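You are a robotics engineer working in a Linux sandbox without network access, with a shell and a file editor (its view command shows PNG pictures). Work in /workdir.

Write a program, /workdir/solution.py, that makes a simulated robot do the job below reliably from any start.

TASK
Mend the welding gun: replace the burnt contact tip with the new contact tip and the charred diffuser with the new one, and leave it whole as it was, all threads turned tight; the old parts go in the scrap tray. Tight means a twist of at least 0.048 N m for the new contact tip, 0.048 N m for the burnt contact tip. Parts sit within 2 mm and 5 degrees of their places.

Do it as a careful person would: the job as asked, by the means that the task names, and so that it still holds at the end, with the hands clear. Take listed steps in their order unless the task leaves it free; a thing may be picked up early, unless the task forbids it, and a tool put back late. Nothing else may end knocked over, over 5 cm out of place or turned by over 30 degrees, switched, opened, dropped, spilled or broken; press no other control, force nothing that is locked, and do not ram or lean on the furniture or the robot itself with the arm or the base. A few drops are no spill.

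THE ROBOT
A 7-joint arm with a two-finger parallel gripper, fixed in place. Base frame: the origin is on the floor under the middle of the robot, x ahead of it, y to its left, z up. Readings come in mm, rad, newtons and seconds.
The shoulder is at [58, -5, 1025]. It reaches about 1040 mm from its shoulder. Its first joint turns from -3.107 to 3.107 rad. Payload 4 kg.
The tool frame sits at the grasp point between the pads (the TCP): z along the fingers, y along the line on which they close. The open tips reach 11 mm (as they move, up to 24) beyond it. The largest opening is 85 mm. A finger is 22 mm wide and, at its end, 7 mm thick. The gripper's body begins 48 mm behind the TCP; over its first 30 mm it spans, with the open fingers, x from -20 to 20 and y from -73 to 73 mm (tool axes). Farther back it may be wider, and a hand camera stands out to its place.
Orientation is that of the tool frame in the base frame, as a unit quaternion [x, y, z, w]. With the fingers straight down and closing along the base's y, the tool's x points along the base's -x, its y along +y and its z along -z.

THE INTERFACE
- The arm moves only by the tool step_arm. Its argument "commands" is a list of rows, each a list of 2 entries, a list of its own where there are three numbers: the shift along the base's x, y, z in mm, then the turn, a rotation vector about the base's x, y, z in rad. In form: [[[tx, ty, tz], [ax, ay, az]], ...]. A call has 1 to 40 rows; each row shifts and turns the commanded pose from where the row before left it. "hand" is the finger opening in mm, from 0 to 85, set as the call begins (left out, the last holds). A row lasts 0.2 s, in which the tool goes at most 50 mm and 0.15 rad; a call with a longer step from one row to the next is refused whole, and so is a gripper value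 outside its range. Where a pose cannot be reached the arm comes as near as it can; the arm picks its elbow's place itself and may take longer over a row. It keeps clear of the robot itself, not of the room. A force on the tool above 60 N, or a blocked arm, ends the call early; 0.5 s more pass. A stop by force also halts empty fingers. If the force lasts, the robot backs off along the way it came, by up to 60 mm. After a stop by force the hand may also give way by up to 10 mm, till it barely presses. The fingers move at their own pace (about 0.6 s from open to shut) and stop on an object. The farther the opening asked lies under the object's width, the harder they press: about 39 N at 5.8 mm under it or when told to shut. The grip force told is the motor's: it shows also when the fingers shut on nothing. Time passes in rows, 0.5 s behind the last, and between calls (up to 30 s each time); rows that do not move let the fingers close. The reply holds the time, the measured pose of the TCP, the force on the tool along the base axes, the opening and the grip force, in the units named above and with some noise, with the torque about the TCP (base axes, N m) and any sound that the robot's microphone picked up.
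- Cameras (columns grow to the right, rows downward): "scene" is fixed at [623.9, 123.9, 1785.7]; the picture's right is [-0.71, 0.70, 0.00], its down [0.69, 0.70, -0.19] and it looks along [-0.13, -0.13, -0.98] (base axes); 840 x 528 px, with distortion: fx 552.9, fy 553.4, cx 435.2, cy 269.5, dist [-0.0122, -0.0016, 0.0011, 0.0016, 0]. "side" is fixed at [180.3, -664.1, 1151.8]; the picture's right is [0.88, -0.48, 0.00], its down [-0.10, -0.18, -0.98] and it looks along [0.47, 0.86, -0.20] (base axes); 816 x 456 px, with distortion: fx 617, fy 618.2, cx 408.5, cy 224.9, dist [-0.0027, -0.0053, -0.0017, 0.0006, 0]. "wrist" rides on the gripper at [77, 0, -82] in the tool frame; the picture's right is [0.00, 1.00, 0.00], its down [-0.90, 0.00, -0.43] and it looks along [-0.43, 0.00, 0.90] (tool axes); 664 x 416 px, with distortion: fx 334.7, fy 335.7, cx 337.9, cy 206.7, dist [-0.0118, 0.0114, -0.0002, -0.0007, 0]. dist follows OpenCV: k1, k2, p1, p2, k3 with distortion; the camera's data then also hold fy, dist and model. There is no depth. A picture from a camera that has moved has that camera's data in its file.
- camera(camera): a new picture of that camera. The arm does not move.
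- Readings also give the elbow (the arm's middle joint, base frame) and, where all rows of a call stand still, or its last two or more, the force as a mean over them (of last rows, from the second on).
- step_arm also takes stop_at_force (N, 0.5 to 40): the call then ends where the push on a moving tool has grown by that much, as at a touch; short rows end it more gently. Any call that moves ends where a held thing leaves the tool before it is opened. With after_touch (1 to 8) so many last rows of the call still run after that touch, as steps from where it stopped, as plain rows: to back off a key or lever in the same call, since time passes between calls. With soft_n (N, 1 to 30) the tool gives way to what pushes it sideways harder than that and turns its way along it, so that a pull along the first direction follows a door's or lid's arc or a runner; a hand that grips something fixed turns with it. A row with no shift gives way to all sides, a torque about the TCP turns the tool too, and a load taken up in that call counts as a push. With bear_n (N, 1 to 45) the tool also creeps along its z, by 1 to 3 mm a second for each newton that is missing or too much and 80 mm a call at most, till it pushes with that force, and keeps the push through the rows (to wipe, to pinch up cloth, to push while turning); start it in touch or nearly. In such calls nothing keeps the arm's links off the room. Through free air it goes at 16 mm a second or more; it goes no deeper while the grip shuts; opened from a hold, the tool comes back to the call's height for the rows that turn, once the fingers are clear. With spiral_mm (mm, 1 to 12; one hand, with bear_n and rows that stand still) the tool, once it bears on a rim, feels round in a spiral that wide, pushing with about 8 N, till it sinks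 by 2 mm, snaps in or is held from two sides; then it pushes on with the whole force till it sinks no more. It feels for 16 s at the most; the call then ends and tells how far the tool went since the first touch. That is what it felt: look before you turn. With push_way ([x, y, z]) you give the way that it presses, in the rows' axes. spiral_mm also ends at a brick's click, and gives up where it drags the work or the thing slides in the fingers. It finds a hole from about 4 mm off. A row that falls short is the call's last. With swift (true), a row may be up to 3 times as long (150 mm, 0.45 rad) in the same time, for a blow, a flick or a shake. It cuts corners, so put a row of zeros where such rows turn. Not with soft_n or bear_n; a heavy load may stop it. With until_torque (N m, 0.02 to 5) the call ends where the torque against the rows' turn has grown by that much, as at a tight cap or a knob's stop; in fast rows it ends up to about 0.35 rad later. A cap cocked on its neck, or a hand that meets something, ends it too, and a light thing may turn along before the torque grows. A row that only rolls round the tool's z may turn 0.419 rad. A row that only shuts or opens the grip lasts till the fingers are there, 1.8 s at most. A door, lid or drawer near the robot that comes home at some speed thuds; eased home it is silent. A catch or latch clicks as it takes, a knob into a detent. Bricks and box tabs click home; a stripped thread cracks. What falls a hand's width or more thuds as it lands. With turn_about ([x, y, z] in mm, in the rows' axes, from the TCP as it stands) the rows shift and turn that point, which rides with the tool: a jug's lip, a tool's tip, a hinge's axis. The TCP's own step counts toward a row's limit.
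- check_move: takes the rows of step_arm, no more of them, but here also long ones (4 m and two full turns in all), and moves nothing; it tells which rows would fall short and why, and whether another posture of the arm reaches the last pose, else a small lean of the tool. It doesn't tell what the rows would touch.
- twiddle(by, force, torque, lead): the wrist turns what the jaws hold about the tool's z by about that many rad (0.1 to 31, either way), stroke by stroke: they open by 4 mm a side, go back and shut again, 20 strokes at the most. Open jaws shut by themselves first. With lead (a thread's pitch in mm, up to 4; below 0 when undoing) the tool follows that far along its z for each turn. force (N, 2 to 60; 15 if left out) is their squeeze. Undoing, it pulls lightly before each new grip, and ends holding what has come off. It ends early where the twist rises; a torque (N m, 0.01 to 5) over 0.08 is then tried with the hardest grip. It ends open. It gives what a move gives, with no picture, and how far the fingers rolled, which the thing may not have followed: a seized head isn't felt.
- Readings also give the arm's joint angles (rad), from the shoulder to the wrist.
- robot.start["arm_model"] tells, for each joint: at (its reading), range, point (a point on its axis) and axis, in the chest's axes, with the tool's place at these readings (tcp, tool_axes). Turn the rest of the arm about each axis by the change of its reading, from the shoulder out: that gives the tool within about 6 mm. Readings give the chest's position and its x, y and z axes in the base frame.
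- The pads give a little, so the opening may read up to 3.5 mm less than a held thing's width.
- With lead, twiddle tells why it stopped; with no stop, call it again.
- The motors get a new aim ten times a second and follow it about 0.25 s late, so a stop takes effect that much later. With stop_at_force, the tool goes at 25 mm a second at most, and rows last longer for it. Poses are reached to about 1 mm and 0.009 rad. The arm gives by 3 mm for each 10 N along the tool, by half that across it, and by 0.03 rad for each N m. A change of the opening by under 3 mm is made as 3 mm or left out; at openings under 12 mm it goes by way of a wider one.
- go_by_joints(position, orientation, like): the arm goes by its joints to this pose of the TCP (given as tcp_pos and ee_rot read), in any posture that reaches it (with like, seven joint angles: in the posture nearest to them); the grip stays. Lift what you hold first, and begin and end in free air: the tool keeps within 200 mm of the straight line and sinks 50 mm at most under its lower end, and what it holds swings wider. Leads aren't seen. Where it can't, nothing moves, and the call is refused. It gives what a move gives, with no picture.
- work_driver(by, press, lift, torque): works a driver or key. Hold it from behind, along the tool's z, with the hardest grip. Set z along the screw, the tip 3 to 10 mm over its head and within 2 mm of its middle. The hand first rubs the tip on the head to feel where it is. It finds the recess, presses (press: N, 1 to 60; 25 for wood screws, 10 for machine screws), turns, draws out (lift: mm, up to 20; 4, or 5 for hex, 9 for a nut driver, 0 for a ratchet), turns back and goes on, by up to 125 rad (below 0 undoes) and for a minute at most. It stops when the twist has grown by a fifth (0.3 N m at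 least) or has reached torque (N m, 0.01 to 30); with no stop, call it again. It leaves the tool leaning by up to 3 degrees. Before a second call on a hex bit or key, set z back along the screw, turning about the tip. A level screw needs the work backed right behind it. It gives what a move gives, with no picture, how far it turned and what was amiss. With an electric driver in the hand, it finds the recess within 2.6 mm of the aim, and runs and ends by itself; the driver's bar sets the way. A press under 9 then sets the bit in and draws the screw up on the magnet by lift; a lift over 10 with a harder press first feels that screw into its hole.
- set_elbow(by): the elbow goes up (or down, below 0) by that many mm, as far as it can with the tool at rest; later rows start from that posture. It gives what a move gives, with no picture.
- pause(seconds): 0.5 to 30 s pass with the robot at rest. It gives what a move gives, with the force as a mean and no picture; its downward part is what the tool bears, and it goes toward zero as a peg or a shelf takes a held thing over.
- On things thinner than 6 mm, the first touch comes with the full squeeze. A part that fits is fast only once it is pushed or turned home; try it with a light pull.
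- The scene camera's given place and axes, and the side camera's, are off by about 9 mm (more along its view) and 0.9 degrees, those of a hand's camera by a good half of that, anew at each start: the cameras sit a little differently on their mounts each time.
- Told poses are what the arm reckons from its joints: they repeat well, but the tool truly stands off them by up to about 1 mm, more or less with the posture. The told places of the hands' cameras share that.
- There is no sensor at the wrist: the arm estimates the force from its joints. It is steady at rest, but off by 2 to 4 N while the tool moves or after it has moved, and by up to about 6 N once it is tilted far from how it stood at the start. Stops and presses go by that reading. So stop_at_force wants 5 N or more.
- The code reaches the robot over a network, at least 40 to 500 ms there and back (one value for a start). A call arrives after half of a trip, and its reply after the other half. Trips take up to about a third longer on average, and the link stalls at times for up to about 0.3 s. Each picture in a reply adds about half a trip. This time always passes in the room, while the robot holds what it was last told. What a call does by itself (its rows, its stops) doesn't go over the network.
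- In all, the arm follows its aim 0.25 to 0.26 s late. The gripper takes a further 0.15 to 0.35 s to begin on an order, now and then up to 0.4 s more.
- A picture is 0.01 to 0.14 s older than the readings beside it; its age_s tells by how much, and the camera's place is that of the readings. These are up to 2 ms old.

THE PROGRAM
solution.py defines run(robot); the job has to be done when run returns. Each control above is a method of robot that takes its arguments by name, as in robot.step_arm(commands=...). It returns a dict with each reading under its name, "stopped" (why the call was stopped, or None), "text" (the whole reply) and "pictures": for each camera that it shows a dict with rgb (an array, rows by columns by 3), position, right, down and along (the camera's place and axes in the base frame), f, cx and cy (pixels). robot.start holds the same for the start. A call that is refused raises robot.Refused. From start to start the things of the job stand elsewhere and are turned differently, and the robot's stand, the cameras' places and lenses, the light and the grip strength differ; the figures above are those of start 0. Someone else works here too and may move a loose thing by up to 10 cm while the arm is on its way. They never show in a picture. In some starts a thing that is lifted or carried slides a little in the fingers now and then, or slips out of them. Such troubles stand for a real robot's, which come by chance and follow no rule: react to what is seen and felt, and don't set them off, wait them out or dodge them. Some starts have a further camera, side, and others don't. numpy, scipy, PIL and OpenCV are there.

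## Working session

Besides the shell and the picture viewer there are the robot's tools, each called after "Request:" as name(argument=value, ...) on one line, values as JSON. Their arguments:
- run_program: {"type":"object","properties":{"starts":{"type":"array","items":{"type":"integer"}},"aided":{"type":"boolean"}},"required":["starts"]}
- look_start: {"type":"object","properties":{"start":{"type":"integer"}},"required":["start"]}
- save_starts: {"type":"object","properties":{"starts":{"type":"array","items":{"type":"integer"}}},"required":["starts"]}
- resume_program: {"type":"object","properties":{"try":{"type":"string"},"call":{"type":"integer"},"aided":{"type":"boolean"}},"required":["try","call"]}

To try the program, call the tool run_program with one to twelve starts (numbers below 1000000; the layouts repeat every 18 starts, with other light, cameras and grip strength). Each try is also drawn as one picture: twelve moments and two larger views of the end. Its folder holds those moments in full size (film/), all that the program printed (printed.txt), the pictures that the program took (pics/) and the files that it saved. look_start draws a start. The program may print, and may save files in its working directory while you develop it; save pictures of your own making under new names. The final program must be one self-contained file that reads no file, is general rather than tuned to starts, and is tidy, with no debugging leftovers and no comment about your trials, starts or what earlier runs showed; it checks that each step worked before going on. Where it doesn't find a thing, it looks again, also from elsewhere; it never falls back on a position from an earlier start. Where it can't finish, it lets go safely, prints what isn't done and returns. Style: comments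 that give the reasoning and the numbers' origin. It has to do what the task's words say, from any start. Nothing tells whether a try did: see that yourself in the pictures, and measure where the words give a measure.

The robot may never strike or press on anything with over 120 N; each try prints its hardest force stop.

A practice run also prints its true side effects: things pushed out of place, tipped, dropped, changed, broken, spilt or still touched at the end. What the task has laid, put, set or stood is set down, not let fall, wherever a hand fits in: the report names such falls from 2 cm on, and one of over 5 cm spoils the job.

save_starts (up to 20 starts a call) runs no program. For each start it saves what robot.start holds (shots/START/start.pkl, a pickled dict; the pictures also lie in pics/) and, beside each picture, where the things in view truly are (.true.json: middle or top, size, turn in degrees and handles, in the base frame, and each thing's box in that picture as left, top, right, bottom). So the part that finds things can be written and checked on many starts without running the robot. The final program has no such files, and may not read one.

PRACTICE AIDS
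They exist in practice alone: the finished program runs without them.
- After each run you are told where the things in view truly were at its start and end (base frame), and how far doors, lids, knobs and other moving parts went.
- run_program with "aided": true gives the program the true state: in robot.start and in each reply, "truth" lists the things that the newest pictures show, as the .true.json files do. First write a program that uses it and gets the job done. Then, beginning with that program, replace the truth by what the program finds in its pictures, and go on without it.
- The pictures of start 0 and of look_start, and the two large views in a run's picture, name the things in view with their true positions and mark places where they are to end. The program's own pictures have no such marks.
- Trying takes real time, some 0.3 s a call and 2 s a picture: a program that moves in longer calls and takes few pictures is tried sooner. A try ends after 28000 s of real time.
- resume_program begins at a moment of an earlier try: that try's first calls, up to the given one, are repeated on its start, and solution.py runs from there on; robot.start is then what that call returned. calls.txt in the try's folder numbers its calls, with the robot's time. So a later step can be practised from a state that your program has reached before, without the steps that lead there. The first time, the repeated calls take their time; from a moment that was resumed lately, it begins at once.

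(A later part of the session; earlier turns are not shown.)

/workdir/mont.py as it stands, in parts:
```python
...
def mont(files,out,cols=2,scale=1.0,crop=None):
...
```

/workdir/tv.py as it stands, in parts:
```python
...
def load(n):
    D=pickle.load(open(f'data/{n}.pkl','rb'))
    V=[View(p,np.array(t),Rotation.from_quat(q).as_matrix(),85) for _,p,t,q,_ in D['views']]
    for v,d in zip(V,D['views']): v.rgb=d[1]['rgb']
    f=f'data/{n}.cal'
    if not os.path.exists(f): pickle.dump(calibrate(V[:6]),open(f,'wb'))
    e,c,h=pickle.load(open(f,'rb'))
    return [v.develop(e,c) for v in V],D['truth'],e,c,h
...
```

```bash
cd /workdir && ls && cat p1.py
```

```text
cal.py
cal2.py
col.py
data
e1.py
e2.py
fing.py
fing2.py
hg.py
lib0.py
mont.py
mounts.pkl
mounts2.pkl
mounts3.pkl
p1.py
pics
runs
shots
solution.py
start0
t1.py
tv.py
v
"""Mend the welding gun: swap its contact tip and its diffuser.

The nozzle is pulled off and stood on the bench, the burnt tip is unscrewed and
the charred diffuser lifted off, both into the scrap tray. The new diffuser goes
on, the new tip is stood in its bore and screwed tight, and the nozzle is pressed
home. Everything is found with the hand's camera, which is calibrated first.

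Lengths are in mm, angles in degrees unless a name or comment says otherwise.
"""
import itertools
import math
from dataclasses import dataclass

import cv2
import numpy as np
from scipy.ndimage import distance_transform_edt, map_coordinates, maximum_filter
from scipy.optimize import least_squares, minimize
from scipy.spatial.transform import Rotation

UP = np.array([0.0, 0.0, 1.0])


class Trouble(Exception):
    """A step that can't be done; the text says what is amiss."""


# ---------------------------------------------------------------- the things

@dataclass(frozen=True)
class Part:
    """A turned part, measured in close pictures. Its axis runs from foot to head."""
    name: str
    profile: tuple   # (height above the foot, radius) along the outside
    bores: tuple     # radius of the opening in the foot and in the head, 0 for none
    tint: tuple      # usual colour, in the terms of View.tint
    spread: tuple    # how far light and sheen move that colour

    @property
    def length(self):
        return self.profile[-1][0]

    @property
    def radius(self):
        return max(r for _, r in self.profile)


TIP_PROFILE = ((0, 3.6), (8, 3.9), (8, 6), (29, 6), (33, 5.2), (36, 3.2))
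SLEEVE_PROFILE = ((0, 9.5), (22, 9.5))
NOZZLE = Part("gas nozzle", ((0, 12.5), (52, 12.5), (76, 10.5)), (10, 8),
              (.12, .0, -.4), (.06, .1, .45))
NEW_TIP = Part("new contact tip", TIP_PROFILE, (0, 0), (.6, -.25, -.2), (.25, .2, .6))
OLD_TIP = Part("burnt contact tip", TIP_PROFILE, (0, 0), (.15, .1, -.9), (.1, .1, .45))
NEW_DIFFUSER = Part("new diffuser", SLEEVE_PROFILE, (7, 7), (.14, .1, .2), (.06, .08, .45))
OLD_DIFFUSER = Part("charred diffuser", SLEEVE_PROFILE, (7, 7), (.27, .04, -.6), (.1, .1, .45))

# Heights on the gun, from the rim of the seated nozzle.
BENCH_BELOW_RIM = 172
TRAY_SIZE, TRAY_WALL, TRAY_FLOOR = (150, 110), 28, 4


@dataclass
class Pose:
    """Where a part is: its middle and the unit vector from its foot to its head."""
    middle: np.ndarray
    axis: np.ndarray
    score: float = 0.0

    @property
    def standing(self):
        return abs(self.axis[2]) > 0.7


def unit(v):
    return v / max(np.linalg.norm(v), 1e-9)


def heading(angle):
    return np.array([math.cos(math.radians(angle)), math.sin(math.radians(angle)), 0.0])


def bearing(v):
    return math.degrees(math.atan2(v[1], v[0]))


# ------------------------------------------------------------------ the hand

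def fingertip(opening):
    """How far the tips lie beyond the TCP: they swing on 57 mm links."""
    return math.sqrt(57.15 ** 2 - (opening / 2 - 4.9) ** 2) - 32.6


def finger_boxes(opening):
    """Pads, finger backs and knuckles as (x, y, z) ranges in the tool frame."""
    y, z = opening / 2, fingertip(opening)
    boxes = [((-11, 11), (y, y + 7), (z - 38, z)),
             ((-8, 8), (y, y + 12), (z - 45, z - 6)),
             ((-18, 18), (y, y + 32), (z - 62, z - 36))]
    return boxes + [(x, (-b, -a), z) for x, (a, b), z in boxes]


# --------------------------------------------------------------------- seeing

def log_colour(rgb):
    """log red/green, log blue/green and log brightness: gain and cast only shift these."""
    c = np.log(cv2.GaussianBlur(rgb.astype(np.float32), (0, 0), 0.7) + 4)
    return np.dstack([c[..., 0] - c[..., 1], c[..., 2] - c[..., 1], c.mean(2)])


def sample(image, px):
    """The image's values at pixel positions px[..., 2], zero outside of it."""
    count = px.size // 2
    grid = np.zeros((count // 256 + 1, 256, 2), np.float32)   # remap wants a picture-like map
    grid.reshape(-1, 2)[:count] = px.reshape(-1, 2)
    values = cv2.remap(image, grid, None, cv2.INTER_LINEAR)
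    return values.reshape(grid.size // 2, -1)[:count].reshape(px.shape[:-1] + image.shape[2:])


class View:
    """A picture of the hand's camera with the pose of the tool that took it."""

    LENS_AT = np.array([77.0, 0.0, -82.0])   # the camera's nominal place on the tool

    def __init__(self, picture, tcp, tool, opening):
        self.colour = log_colour(picture["rgb"])
        self.tcp, self.tool, self.opening = tcp, tool, opening
        self.lens = np.array([[picture["f"], 0, picture["cx"]],
                              [0, picture.get("fy", picture["f"]), picture["cy"]], [0, 0, 1]])
        self.dist = np.array(picture.get("dist", np.zeros(5)), float)
        self.told_axes = Rotation.from_matrix(np.column_stack(
            [picture["right"], picture["down"], picture["along"]])).as_matrix()
        self.told_eye = np.array(picture["position"], float)
        self.mount(np.zeros(6))

    def mount(self, error):
        """Take account of the mount's error: a shift in tool axes, a turn (rad) in its own."""
        self.eye = self.tcp + self.tool @ (self.LENS_AT + error[:3])
        self.axes = self.told_axes @ Rotation.from_rotvec(error[3:]).as_matrix()

    def develop(self, error, bench_colour):
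        """Work out the tint (colour less the bench's) and which pixels the fingers leave."""
        self.mount(error)
        self.tint = self.colour - bench_colour.astype(np.float32)
        self.clear = np.ones(self.tint.shape[:2], np.float32)
        for box in finger_boxes(self.opening):
            corners = self.tcp + np.array(list(itertools.product(*box))) @ self.tool.T
            cv2.fillConvexPoly(self.clear, cv2.convexHull(self.project(corners).astype(np.int32)), 0)
        self.clear = cv2.erode(self.clear, np.ones((7, 7)))
        return self

    def project(self, points):
        c = (points - self.eye) @ self.axes
        depth = np.maximum(c[..., 2], 1.0)
        # Far outside the picture the distortion's polynomial would fold points back in.
        x, y = np.clip(c[..., 0] / depth, -2, 2), np.clip(c[..., 1] / depth, -2, 2)
        k1, k2, p1, p2, k3 = self.dist
        r = x * x + y * y
        g = 1 + r * (k1 + r * (k2 + r * k3))
        u = x * g + 2 * p1 * x * y + p2 * (r + 2 * x * x)
        v = y * g + 2 * p2 * x * y + p1 * (r + 2 * y * y)
        return np.stack([u * self.lens[0, 0] + self.lens[0, 2],
                         v * self.lens[1, 1] + self.lens[1, 2]], -1)

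    def bench(self):
        """1 where the green top shows; grey lies at (.14, .11), so the cut is half way."""
        red, blue, light = cv2.split(cv2.blur(self.tint, (3, 3)))
        return ((red < .075) & (np.abs(blue) < .1) & (light > -1.0)).astype(np.float32)

    def red(self):
        """1 on the red of the tray and the gun's handle; copper and wood lack its blue."""
        red, blue, _ = cv2.split(self.tint)
        return ((red > .4) & (blue > -.02)).astype(np.float32)

    def likeness(self, part):
        away = (self.tint - np.float32(part.tint)) / np.float32(part.spread)
        return np.exp(-0.5 * (away ** 2).sum(2))


def bench_colour(views):
    """The median of the greenish pixels: the top's two ratios sum to -.3, grey's to 0."""
    colours = np.concatenate([v.colour[::4, ::4].reshape(-1, 3) for v in views])
    green = colours[colours[:, 0] + colours[:, 1] < -.16]
    if len(green) < 0.05 * len(colours):
        raise Trouble("no bench in view")
    return np.median(green, 0)


# ---------------------------------------------------------------- calibration

class Matches:
    """Spots that two pictures share; the two rays of each must meet."""

    def __init__(self, views):
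        self.views = views
        spots = [self.spots(v) for v in views]
        rows = []
        for i, j in itertools.combinations(range(len(views)), 2):
            (px, rays_i, looks_i), (_, rays_j, looks_j) = spots[i], spots[j]
            for best, second in cv2.BFMatcher().knnMatch(looks_i, looks_j, k=2):
                if best.distance < 0.8 * second.distance:
                    a, b = best.queryIdx, best.trainIdx
                    rows.append((i, j, px[a], rays_i[a], rays_j[b]))
        self.columns = [np.array(c) for c in zip(*rows)]
        # The told mount is good to some 10 mm at the bench: wider misses are mismatches.
        _, miss, depths, sine = self.meet(np.zeros(6))
        keep = (np.abs(miss) < 12) & (depths.min(0) > 150) & (depths.max(0) < 900) & (sine > .15)
        self.columns = [c[keep] for c in self.columns]

    @staticmethod
    def spots(view):
        """SIFT spots, with the contrast evened out so that the bench's mottle counts too."""
        light = view.colour[..., 2]
        even = 128 + 110 * np.tanh((light - cv2.GaussianBlur(light, (0, 0), 12)) / 0.2)
        sift = cv2.SIFT_create(1500, contrastThreshold=0.015, enable_precise_upscale=True)
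        keys, looks = sift.detectAndCompute(even.astype(np.uint8), None)
        px = np.array([k.pt for k in keys])
        flat = cv2.undistortPoints(px[:, None], view.lens, view.dist)[:, 0]
        return px, np.column_stack([flat, np.ones(len(flat))]), looks

    def meet(self, error):
        """Per match: the point, the rays' miss in pixels, both depths, their angle's sine."""
        for view in self.views:
            view.mount(error)
        i, j, _, a, b = self.columns
        axes = np.array([v.axes for v in self.views])
        eyes = np.array([v.eye for v in self.views])
        a, b = np.einsum("nij,nj->ni", axes[i], a), np.einsum("nij,nj->ni", axes[j], b)
        base, normal = eyes[j] - eyes[i], np.cross(a, b)
        sine = np.linalg.norm(normal, axis=1) + 1e-9
        depths = np.array([(np.cross(base, ray) * normal).sum(1) for ray in (b, a)]) / sine ** 2
        miss = (base * normal).sum(1) / sine * self.views[0].lens[0, 0] / np.hypot(*depths)
        return eyes[i] + depths[0][:, None] * a, miss, depths, sine


def shift_by_pads(views, error):
    """Refine the camera's place on the bright side faces of the wide open pads.

    Far spots fix the camera's turn well but its place only to 2 mm. The pads stand
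    still in the mean of the pictures, and grips are aimed relative to them.
    """
    light = np.mean([v.colour[..., 2] for v in views], 0)
    inside, outside = [], []
    for side in (-1, 1):
        # The face lies at x = 11, |y| from 43.8 to 48.8, and ends at z = -27.
        edges = [((43.8, z), (.3, 0)) for z in np.linspace(-25, 3, 20)]
        edges += [((48.8, z), (-.3, 0)) for z in np.linspace(-25, -3, 20)]
        edges += [((y, -27), (0, .3)) for y in np.linspace(44.5, 48.1, 14)]
        for (y, z), (dy, dz) in edges:
            inside.append((11, side * (y + dy), z + dz))
            outside.append((11, side * (y - dy), z - dz))
    view = views[0]
    view.mount(error)

    def contrast(shifts):
        shifts = np.atleast_2d(shifts)[:, None]
        bright, dark = (sample(light, view.project(view.tcp + (np.array(p) - shifts) @ view.tool.T))
                        for p in (inside, outside))
        return np.tanh((bright - dark) / 0.4).mean(1)

    shifts = np.array(list(itertools.product(np.arange(-4.8, 4.9, 0.4), repeat=3)))
    shift, cost = polish(lambda s: -contrast(s)[0], shifts[contrast(shifts).argmax()], [.3] * 3)
    return shift if cost < -0.4 else np.zeros(3)


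def polish(cost, start, steps):
    """The nearby minimum of cost and its value; steps are the first trial steps."""
    simplex = np.asarray(start, float) + np.vstack([np.zeros(len(steps)), np.diag(steps)])
    best = minimize(cost, start, method="Nelder-Mead",
                    options=dict(initial_simplex=simplex, xatol=0.03, fatol=1e-3, maxfev=250))
    return best.x, best.fun


def calibrate(views):
    """The mount's error, the bench's colour and its rough height, from a sweep of views."""
    colour, matches = bench_colour(views), Matches(views)
    if len(matches.columns[0]) < 60:
        raise Trouble("too little in view to calibrate the camera")
    error = np.zeros(6)
    for scale in (3, 1, 0.5):
        error = least_squares(lambda e: matches.meet(e)[1], error, loss="cauchy", f_scale=scale,
                              x_scale=[1, 1, 1, .003, .003, .003]).x
    for _ in range(2):
        error[:3] += shift_by_pads(views, error)
        error[3:] = least_squares(lambda turn: matches.meet(np.r_[error[:3], turn])[1], error[3:],
                                  loss="cauchy", f_scale=0.5, x_scale=.003).x
    points, miss, _, _ = matches.meet(error)
    first, _, px, _, _ = matches.columns
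    on_bench = np.zeros(len(px), bool)
    for i, view in enumerate(views):
        green = view.develop(error, colour).bench()
        on_bench[first == i] = sample(green, px[first == i]) > 0.5
    heights = points[on_bench & (np.abs(miss) < 1.5), 2]
    if len(heights) < 10:
        raise Trouble("the bench's height can't be made out")
    crowd = (np.abs(heights[:, None] - heights) < 3).sum(1)
    return error, colour, np.median(heights[np.abs(heights - heights[crowd.argmax()]) < 4])


# ------------------------------------------------------------- fitting a part

def outline(part, pose, eye):
    """The edges of a part as seen from eye: points, and the outward direction at each."""
    foot = pose.middle - pose.axis * part.length / 2
    eye_height = (eye - foot) @ pose.axis
    toward = eye - foot - eye_height * pose.axis
    eye_off = max(np.linalg.norm(toward), 1e-6)
    toward = unit(toward)
    across = np.cross(pose.axis, toward)
    pieces = []     # rows of height, radius and angle round the axis (rad, 0 toward the eye)

    def arc(height, radius, half_angle):
        count = max(int(radius * half_angle / 1.2), 2)     # a point per 2.4 mm, as below
        angles = ((np.arange(count) + .5) / count * 2 - 1) * half_angle
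        pieces.append(np.column_stack([np.full(count, height), np.full(count, radius), angles]))

    for (h0, r0), (h1, r1) in zip(part.profile, part.profile[1:]):
        if h1 == h0:
            continue
        count = max(int((h1 - h0) / 2.4), 1)
        heights = h0 + (np.arange(count) + .5) / count * (h1 - h0)
        slope = (r1 - r0) / (h1 - h0)
        radii = r0 + slope * (heights - h0)
        cosine = (radii - slope * (heights - eye_height)) / eye_off    # where the view grazes
        seen = np.abs(cosine) < 1
        for side in (-1, 1):
            pieces.append(np.column_stack([heights, radii, side * np.arccos(cosine.clip(-1, 1))])[seen])
    # A rim shows whole where its face is turned to the eye, else only its near side.
    rims = [(*part.profile[0], part.bores[0], -1), (*part.profile[-1], part.bores[1], 1)]
    rims += [(h0, r1, 0, -1) for (h0, _), (h1, r1) in zip(part.profile, part.profile[1:]) if h0 == h1]
    for height, radius, bore, facing in rims:
        if (eye_height - height) * facing > 0.15 * eye_off:
            arc(height, radius, math.pi)
            if bore:
                arc(height, bore, math.pi)
        elif eye_off > radius:
            arc(height, radius, math.acos(radius / eye_off))
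    is_rim = np.concatenate([np.full(len(p), len(p) > 1 and p[0, 0] == p[-1, 0]) for p in pieces])
    heights, radii, angles = np.concatenate(pieces).T
    radial = np.cos(angles)[:, None] * toward + np.sin(angles)[:, None] * across
    points = foot + heights[:, None] * pose.axis + radii[:, None] * radial
    along = np.where(is_rim[:, None], np.cross(pose.axis, radial), pose.axis)
    normals = np.cross(along, points - eye)
    return points, normals / np.linalg.norm(normals, axis=1, keepdims=True)


def edge_score(part, pose, views, shifts=np.zeros((1, 3)), reach=1.0, in_hand=False):
    """From 0 to 1, how clearly the part's outline shows, for each shift of its pose.

    Colours are compared `reach` pixels to either side of the outline.
    """
    total, count = np.zeros(len(shifts)), np.zeros(len(shifts))
    for view in views:
        points, normals = outline(part, pose, view.eye)
        step = normals * reach * ((points - view.eye) @ view.axes[:, 2:]) / view.lens[0, 0]
        points = points + shifts[:, None]
        a, b = view.project(points + step), view.project(points - step)
        usable = np.ones_like(view.clear) if in_hand else view.clear
        seen = np.minimum(sample(usable, a), sample(usable, b)) > 0.99
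        # Colour ratios change about half as much across an edge as brightness does.
        jump = np.linalg.norm((sample(view.tint, a) - sample(view.tint, b)) * (2, 2, 1), axis=-1)
        total += (seen * jump / (jump + 0.3)).sum(1) / seen.shape[1]
        count += seen.mean(1)
    return total / np.maximum(count, 0.7)
```

```bash
cd /workdir && cat lib0.py && cat e1.py && cat e2.py && cat tv.py && cat t1.py && cat mont.py; ls runs
```

```text
import numpy as np, cv2, math, pickle
from scipy.spatial.transform import Rotation as Rot
DOWN = Rot.from_quat([0,1,0,0])
Z3=[0,0,0]
def orient(yaw=0., pitch=0.):
    """pitch>0 leans the fingers toward the tool's -x (away from the camera side)."""
    return Rot.from_euler('z', yaw, degrees=True) * Rot.from_euler('y', -pitch, degrees=True) * DOWN
def extra(rep):
    skip=('t:','tcp_pos','ee_rot','force:','torque:','gripper_width','grip_force','joint angles','elbow','chest','joints allow')
    return ' | '.join(l for l in rep['text'].split('\n') if not l.startswith(skip))
class Arm:
    verbose=True
    def __init__(s, robot):
        s.r = robot; s.last = robot.start; s.sync()
    def note(s, rep, tag=''):
        s.last = rep
        e=np.degrees((Rot.from_quat(rep['ee_rot'])*orient(s.yaw,s.pitch).inv()).as_rotvec()).round(1)
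        if s.verbose: print(tag, 't',rep['t'], 'p',rep['tcp_pos'],'err',(np.array(rep['tcp_pos'])-s.p).round(1),e, 'F',rep['force'],'T',rep['torque'],'w',rep['gripper_width'],rep['grip_force'],extra(rep)[:150])
        return rep
    def sync(s):
        s.p = np.array(s.last['tcp_pos'], float); s.R = Rot.from_quat(s.last['ee_rot'])
        M=s.R.as_matrix(); y=math.degrees(math.atan2(-M[0,1],M[1,1]))
        q=s.last['joint angles']; g=math.degrees(math.atan2(s.p[1],s.p[0]-58)+math.pi+q[6])
        s.yaw=y+360*round((g-y)/360)
        s.pitch=math.degrees(math.atan2(M[:2,2]@[math.cos(math.radians(y)),math.sin(math.radians(y))],-M[2,2]))
    def go(s, p=None, yaw=None, pitch=None, step=40., turn=0.14, rest=1, tag='go', **kw):
        p = s.p if p is None else np.array(p, float)
        yaw=s.yaw if yaw is None else yaw; pitch=s.pitch if pitch is None else pitch
        d = p - s.p
        n = max(1, math.ceil(np.linalg.norm(d)/step), math.ceil(math.radians(math.hypot(yaw-s.yaw,pitch-s.pitch))/turn))
        rows=[]; R=s.R
        for i in range(1,n+1):
            R2=orient(s.yaw+(yaw-s.yaw)*i/n, s.pitch+(pitch-s.pitch)*i/n)
            rows.append([(d/n).tolist(),(R2*R.inv()).as_rotvec().tolist()]); R=R2
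        rows += [[Z3,Z3]]*rest
        while rows:
            rep = s.r.step_arm(commands=rows[:40], **kw); rows = rows[40:]
            s.last=rep
            if rep['stopped']: break
        s.p = p; s.R = R; s.yaw=yaw; s.pitch=pitch
        s.note(rep,tag)
        if rep['stopped'] or 'out of reach' in rep['text']: s.sync()
        return rep
    def by(s,d,**kw): return s.go(s.p+np.array(d,float),**kw)
    def hand(s,w,n=2): return s.note(s.r.step_arm(commands=[[Z3,Z3]]*n,hand=w),'hand')
    def pic(s, name=None, cam='wrist'):
        rep = s.r.camera(camera=cam); p = rep['pictures'][cam]
        if name:
            cv2.imwrite(name+'.png', p['rgb'][...,::-1]); pickle.dump(rep, open(name+'.pkl','wb'))
        s.truth={t['name']:t for t in rep.get('truth',[])}
        return p
    def show(s,*names):
        for n,t in s.truth.items():
            if any(k in n for k in names): print('   truth',n,t.get('centre'),t['yaw'],t.get('tilt'))
    def trim(s,p,yaw=None,pitch=None,tol=0.25,n=4):
        p=np.array(p,float); yaw=s.yaw if yaw is None else yaw; pitch=s.pitch if pitch is None else pitch
        s.p=p; s.yaw=yaw; s.pitch=pitch; s.R=orient(yaw,pitch)
        for i in range(n):
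            e=p-np.array(s.last['tcp_pos']); w=(s.R*Rot.from_quat(s.last['ee_rot']).inv()).as_rotvec()
            if np.abs(e).max()<=tol and np.linalg.norm(w)<0.006: break
            s.note(s.r.step_arm(commands=[[e.tolist(),w.tolist()],[Z3,Z3]]),' trim')
def run(robot):
    a=Arm(robot)
    a.hand(45); a.by([0,0,60]); a.go([501.5,-199.8,972],180); a.go([501.5,-199.8,850]); a.go([501.5,-199.8,800],step=15); a.hand(15)
    a.go([501.5,-199.8,990]); a.pic('n0'); a.show('nozzle')
    a.go([629.4,48.8,990]); a.go([629.4,48.8,978]); a.pic('n1'); a.show('nozzle')
    a.go([629.4,48.8,880],step=4,stop_at_force=6,tag='down'); a.pic('n2'); a.show('nozzle')
    for i in range(9): a.by([0,0,-3],rest=2,tag='push'); 
    a.pic('n3'); a.show('nozzle')
    a.by([0,0,12]); a.hand(45); a.sync(); a.by([0,0,100]); a.pic(); a.show('nozzle','new')
    print(robot.check_move(commands=[[[300,0,0],Z3],[[0,0,-50],[0,0,1.]]]))
    print(robot.check_move(commands=[[[-30,0,0],Z3],[[0,0,-50],[0,0,1.]]]))
    c=robot.start['pictures'].get('side') or robot.camera(camera='side')['pictures']['side']
    P=c['position']+c['along']*520+c['down']*120; yaw=math.degrees(math.atan2(c['right'][1],c['right'][0]))%180
    print(P,yaw)
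    a.go([*P[:2],max(P[2],950)],yaw,hand=30); a.pic('h0','side')
    a.go(yaw=yaw+90); a.pic('h1','side')
def run(robot):
    a=Arm(robot); a.verbose=False
    D={'start':{k:v for k,v in robot.start.items()},'views':[]}; T={}
    def pic(tag):
        p=a.pic(); T.update(a.truth); D['views'].append((tag,p,a.last['tcp_pos'],a.last['ee_rot'],a.last['joint angles']))
        if 'reach' in a.last['text']: print(tag,extra(a.last)[:120])
    scan=[((500,-120),90,-20),((500,100),90,0),((560,-60),180,-20),((540,240),180,-30),((480,330),270,-20),((500,100),270,0)]
    if a.yaw>180: scan.reverse()
    for xy,y,p in scan: a.go([*xy,1090],y,p); pic('scan')
    N=np.array(T['gas nozzle']['centre'])
    a.go([N[0],N[1],1000],a.yaw,0)
    for y in ([270,180,90] if a.yaw>180 else [90,180,270]):
        a.go([N[0],N[1],965],y,0); pic('noz')
    for n in ('new contact tip','new diffuser'):
        c=T[n]['centre']
        a.go([c[0],c[1],965],180,0); pic(n)
    D['truth']=T
    pickle.dump(D,open('data.pkl','wb'))
from p1 import *
import pickle,time,os
from mont import mont
np.set_printoptions(precision=1,suppress=True,linewidth=200)
def load(n):
    D=pickle.load(open(f'data/{n}.pkl','rb'))
    V=[View(p,np.array(t),Rotation.from_quat(q).as_matrix(),85) for _,p,t,q,_ in D['views']]
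    for v,d in zip(V,D['views']): v.rgb=d[1]['rgb']
    f=f'data/{n}.cal'
    if not os.path.exists(f): pickle.dump(calibrate(V[:6]),open(f,'wb'))
    e,c,h=pickle.load(open(f,'rb'))
    return [v.develop(e,c) for v in V],D['truth'],e,c,h
def draw(v,part,pose,half=40,k=4,rgb=None):
    c=v.project(pose.middle).round().astype(int); im=cv2.copyMakeBorder((v.rgb if rgb is None else rgb)[...,::-1].copy(),200,200,200,200,0)
    c=np.clip(c,-100,[760,510]); im=cv2.resize(im[c[1]+200-half:c[1]+200+half,c[0]+200-half:c[0]+200+half],None,fx=k,fy=k,interpolation=cv2.INTER_CUBIC)
    for u in v.project(outline(part,pose,v.eye)[0]):
        cv2.circle(im,tuple(((u-c+half+.5)*k-.5).round().astype(int).tolist()),1,(0,255,255),-1)
    return im
from tv import *
ims=[]
for n in range(18,36):
    t=time.time(); V,T,e,c,h=load(n); N=np.array(T['gas nozzle']['centre']); o=[]
    for mode in (0,1):
        W=V[6:9]
        if mode:
            for v in W: v.eye=v.told_eye+v.tool@e[:3]
        S=np.array(list(itertools.product(np.arange(-3,3.1,.75),repeat=3))); s=S[edge_score(NOZZLE,Pose(N,UP),W,S).argmax()]
        s,f=polish(lambda s:-edge_score(NOZZLE,Pose(N+s,UP),W)[0],s,[.4]*3)
        r=[v.tool[:2,:2].T@(polish(lambda d:-edge_score(NOZZLE,Pose(N+s+[*d,0],UP),[v])[0],[0,0],[.4]*2)[0]) for v in W]
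        o+=[s,'%.2f'%-f,np.mean(r,0),'%.2f'%np.std(r,0).mean()]
        if mode==0 and n in (20,29): ims+=[draw(v,NOZZLE,Pose(N+s,UP),60,3) for v in W[:2]]
    print(n,'%.1f'%h,*o)
mont(ims,'v/a.png',4)
import sys,cv2,numpy as np
def mont(files,out,cols=2,scale=1.0,crop=None):
    ims=[]
    for f in files:
        im=cv2.imread(f) if isinstance(f,str) else f
        if crop: im=im[crop[1]:crop[3],crop[0]:crop[2]]
        im=cv2.resize(im,None,fx=scale,fy=scale,interpolation=cv2.INTER_CUBIC)
        if isinstance(f,str): cv2.putText(im,'/'.join(f.split('/')[-2:])[-28:],(3,12),0,0.4,(0,255,255),1)
        ims.append(im)
    h=max(i.shape[0] for i in ims); w=max(i.shape[1] for i in ims)
    ims=[cv2.copyMakeBorder(i,0,h-i.shape[0],0,w-i.shape[1],0) for i in ims]
    while len(ims)%cols: ims.append(np.zeros_like(ims[0]))
    cv2.imwrite(out,np.vstack([np.hstack(ims[i:i+cols]) for i in range(0,len(ims),cols)]))
if __name__=='__main__':
    out,cols,scale,crop=sys.argv[1:5]
    mont(sys.argv[5:],out,int(cols),float(scale),None if crop=='-' else [int(x) for x in crop.split(',')])
002_start9
003_start9
004_start9
005_start9
006_start9
007_start9
008_start9
009_start9
010_start9
011_start18
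011_start19
011_start20
011_start21
011_start22
011_start23
011_start24
011_start25
011_start26
012_start27
012_start28
012_start29
012_start30
012_start31
012_start32
012_start33
012_start34
012_start35
```

View /workdir/v/a.png

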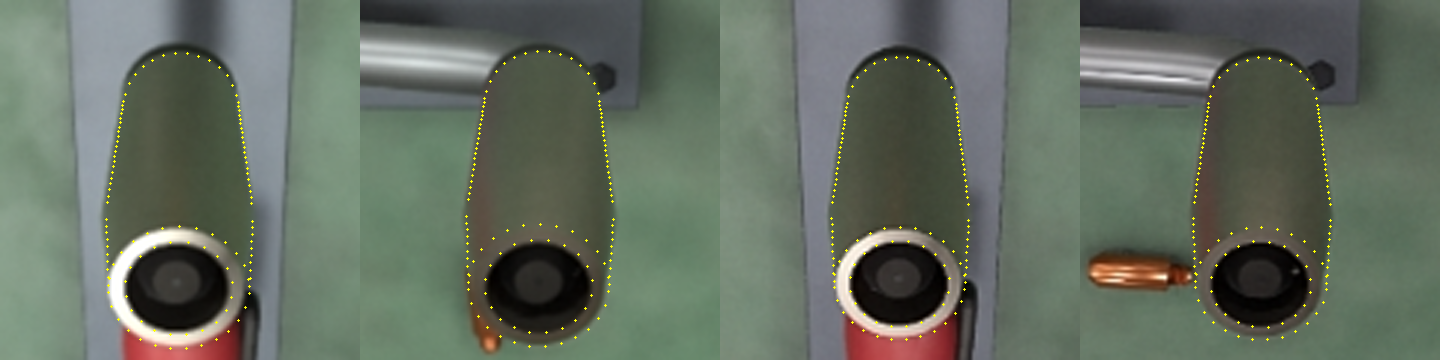

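```bash
cd /workdir && cat > t2.py <<'E'
from tv import *
V,T,e,c,h=load(35)
for k,t in T.items(): print(k,{a:b for a,b in t.items() if a!='name'})
mont([v.rgb[...,::-1].copy() for v in V[:9]],'v/b.png',3,0.8)
E
python3 t2.py; nproc; free -g; ls runs/00[2-9]* runs/010*
```

```text
new diffuser {'centre': [548.0, 86.0, 751.0], 'size': [19.0, 19.0, 22.0], 'yaw': 9.0, 'tilt': 0, 'foot_top_z': [740.0, 762.0]}
new contact tip {'centre': [626.0, 142.0, 746.0], 'size': [12.0, 12.0, 36.0], 'yaw': 176.0, 'tilt': 90, 'foot_top_z': [738.0, 754.0]}
gas nozzle {'centre': [680.0, 150.0, 874.0], 'size': [25.0, 25.0, 76.0], 'yaw': -90.0, 'tilt': 0, 'foot_top_z': [836.0, 912.0]}
burnt contact tip {'centre': [680.0, 150.0, 892.0], 'size': [12.0, 12.0, 36.0], 'yaw': -90.0, 'tilt': 0, 'foot_top_z': [874.0, 910.0]}
scrap tray {'centre': [563.0, 351.0, 754.0], 'size': [150.0, 110.0, 28.0], 'yaw': -83.0, 'tilt': 0, 'foot_top_z': [740.0, 768.0]}
leaflet {'centre': [961.0, 65.0, 873.0], 'size': [420.0, 193.0, 265.0], 'yaw': -105.0, 'tilt': 0, 'foot_top_z': [740.0, 1005.0]}
charred diffuser {'centre': [680.0, 150.0, 869.0], 'size': [19.0, 19.0, 22.0], 'yaw': -90.0, 'tilt': 0, 'foot_top_z': [858.0, 880.0]}
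2
               total        used        free      shared  buff/cache   available
Mem:               3           0           3           0           0           3
Swap:              0           0           0
runs/002_start9:
block.pkl
block.png
board.pkl
board.png
board2.pkl
board2.png
calls.txt
dif.pkl
dif.png
film
film.png
noz.pkl
noz.png
noz2.pkl
noz2.png
pics
printed.txt
solution.py
tip.pkl
tip.png
tip2.pkl
tip2.png

runs/003_start9:
a0.pkl
a0.png
a1.pkl
a1.png
a2.pkl
a2.png
a3.pkl
a3.png
a4.pkl
a4.png
a5.pkl
a5.png
calls.txt
film
film.png
pics
printed.txt
solution.py
t0.pkl
t0.png
t1.pkl
t1.png
t2.pkl
t2.png

runs/004_start9:
calls.txt
film
film.png
pics
printed.txt
solution.py
t0.pkl
t0.png
t1.pkl
t1.png
t5.pkl
t5.png

runs/005_start9:
calls.txt
film
film.png
pics
printed.txt
r.pkl
r.png
r2.pkl
r2.png
solution.py

runs/006_start9:
b0.pkl
b0.png
b1.pkl
b1.png
b2.pkl
b2.png
b3.pkl
b3.png
b4.pkl
b4.png
b5.pkl
b5.png
calls.txt
film
film.png
pics
printed.txt
solution.py
tray.pkl
tray.png
tray2.pkl
tray2.png

runs/007_start9:
c0.pkl
c0.png
c1.pkl
c1.png
c2.pkl
c2.png
c3.pkl
c3.png
c4.pkl
c4.png
c4c.pkl
c4c.png
c4s.pkl
c4s.png
c5.pkl
c5.png
c6.pkl
c6.png
c7.pkl
c7.png
c8.pkl
c8.png
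calls.txt
film
film.png
pics
printed.txt
solution.py
t0.pkl
t0.png
t1.pkl
t1.png
t2.pkl
t2.png

runs/008_start9:
c0.pkl
c0.png
c1.pkl
c1.png
c2.pkl
c2.png
c3.pkl
c3.png
c4.pkl
c4.png
c4c.pkl
c4c.png
c4s.pkl
c4s.png
c5.pkl
c5.png
c6.pkl
c6.png
c7.pkl
c7.png
c8.pkl
c8.png
calls.txt
film
film.png
pics
printed.txt
solution.py
t0.pkl
t0.png
t1.pkl
t1.png

runs/009_start9:
calls.txt
film
film.png
pics
printed.txt
solution.py

runs/010_start9:
calls.txt
film
film.png
h0.pkl
h0.png
h1.pkl
h1.png
n0.pkl
n0.png
n1.pkl
n1.png
n2.pkl
n2.png
n3.pkl
n3.png
pics
printed.txt
solution.py
```

View /workdir/v/b.png

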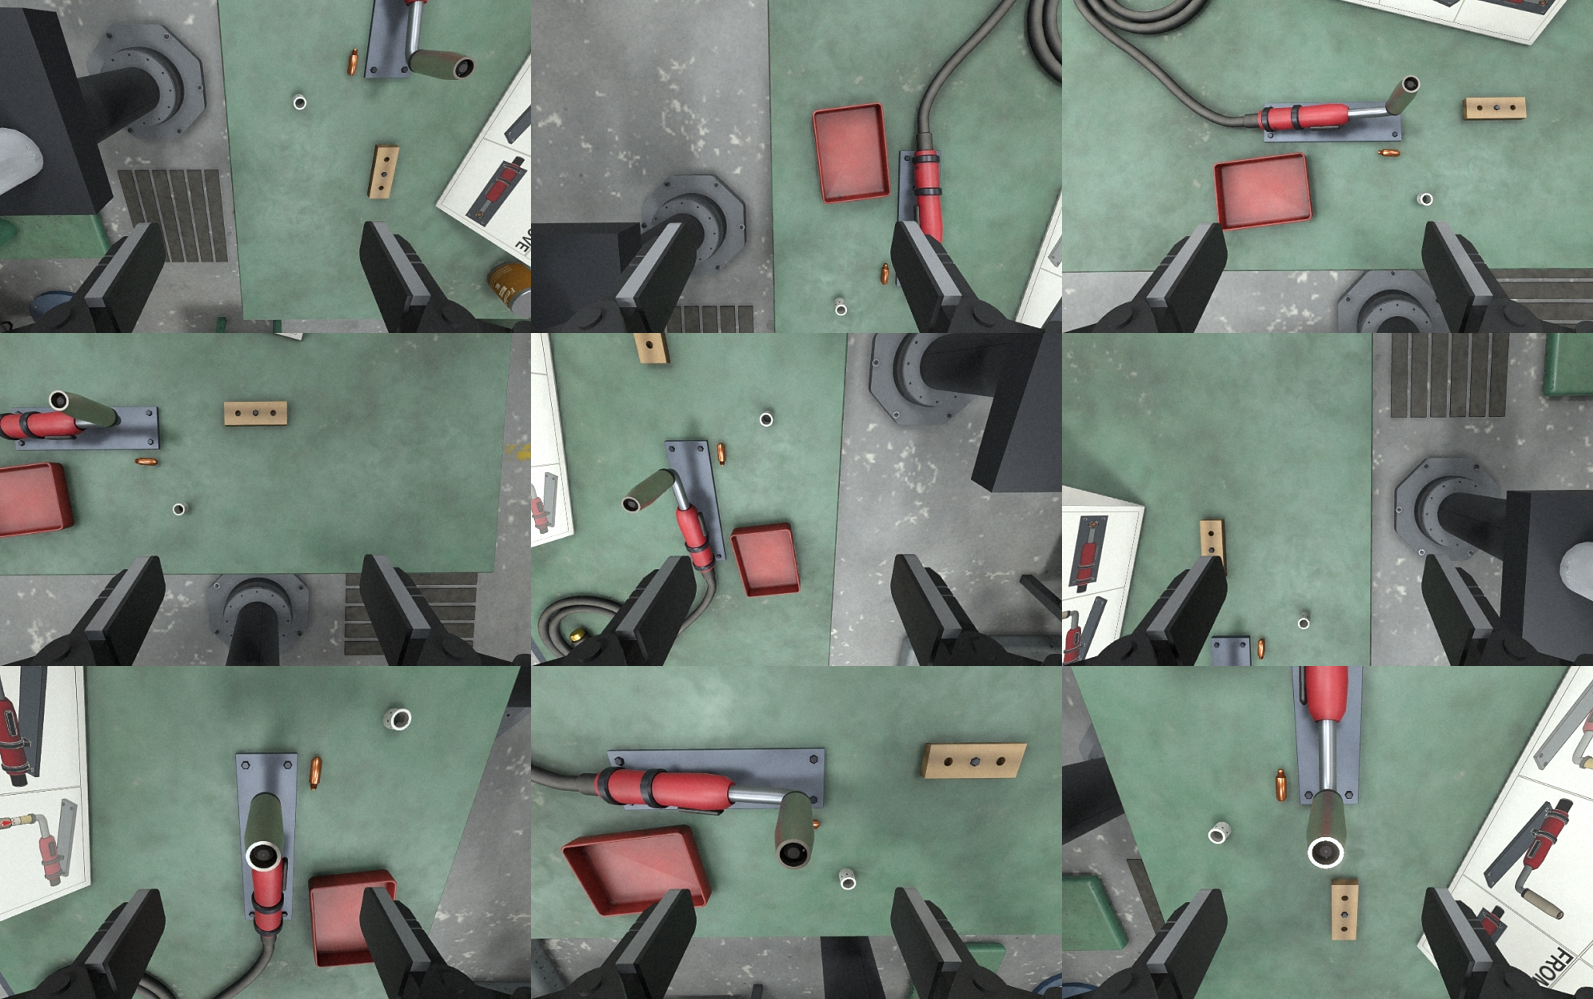

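```bash
cd /workdir && python3 mont.py v/c.png 4 0.75 - runs/003_start9/a[0-5].png runs/006_start9/b[0-5].png runs/006_start9/tray*.png runs/005_start9/r*.png && python3 mont.py v/d.png 4 0.75 - runs/008_start9/c[0-8].png runs/008_start9/t[01].png runs/010_start9/n[0-3].png
```

```text
(no output)
```

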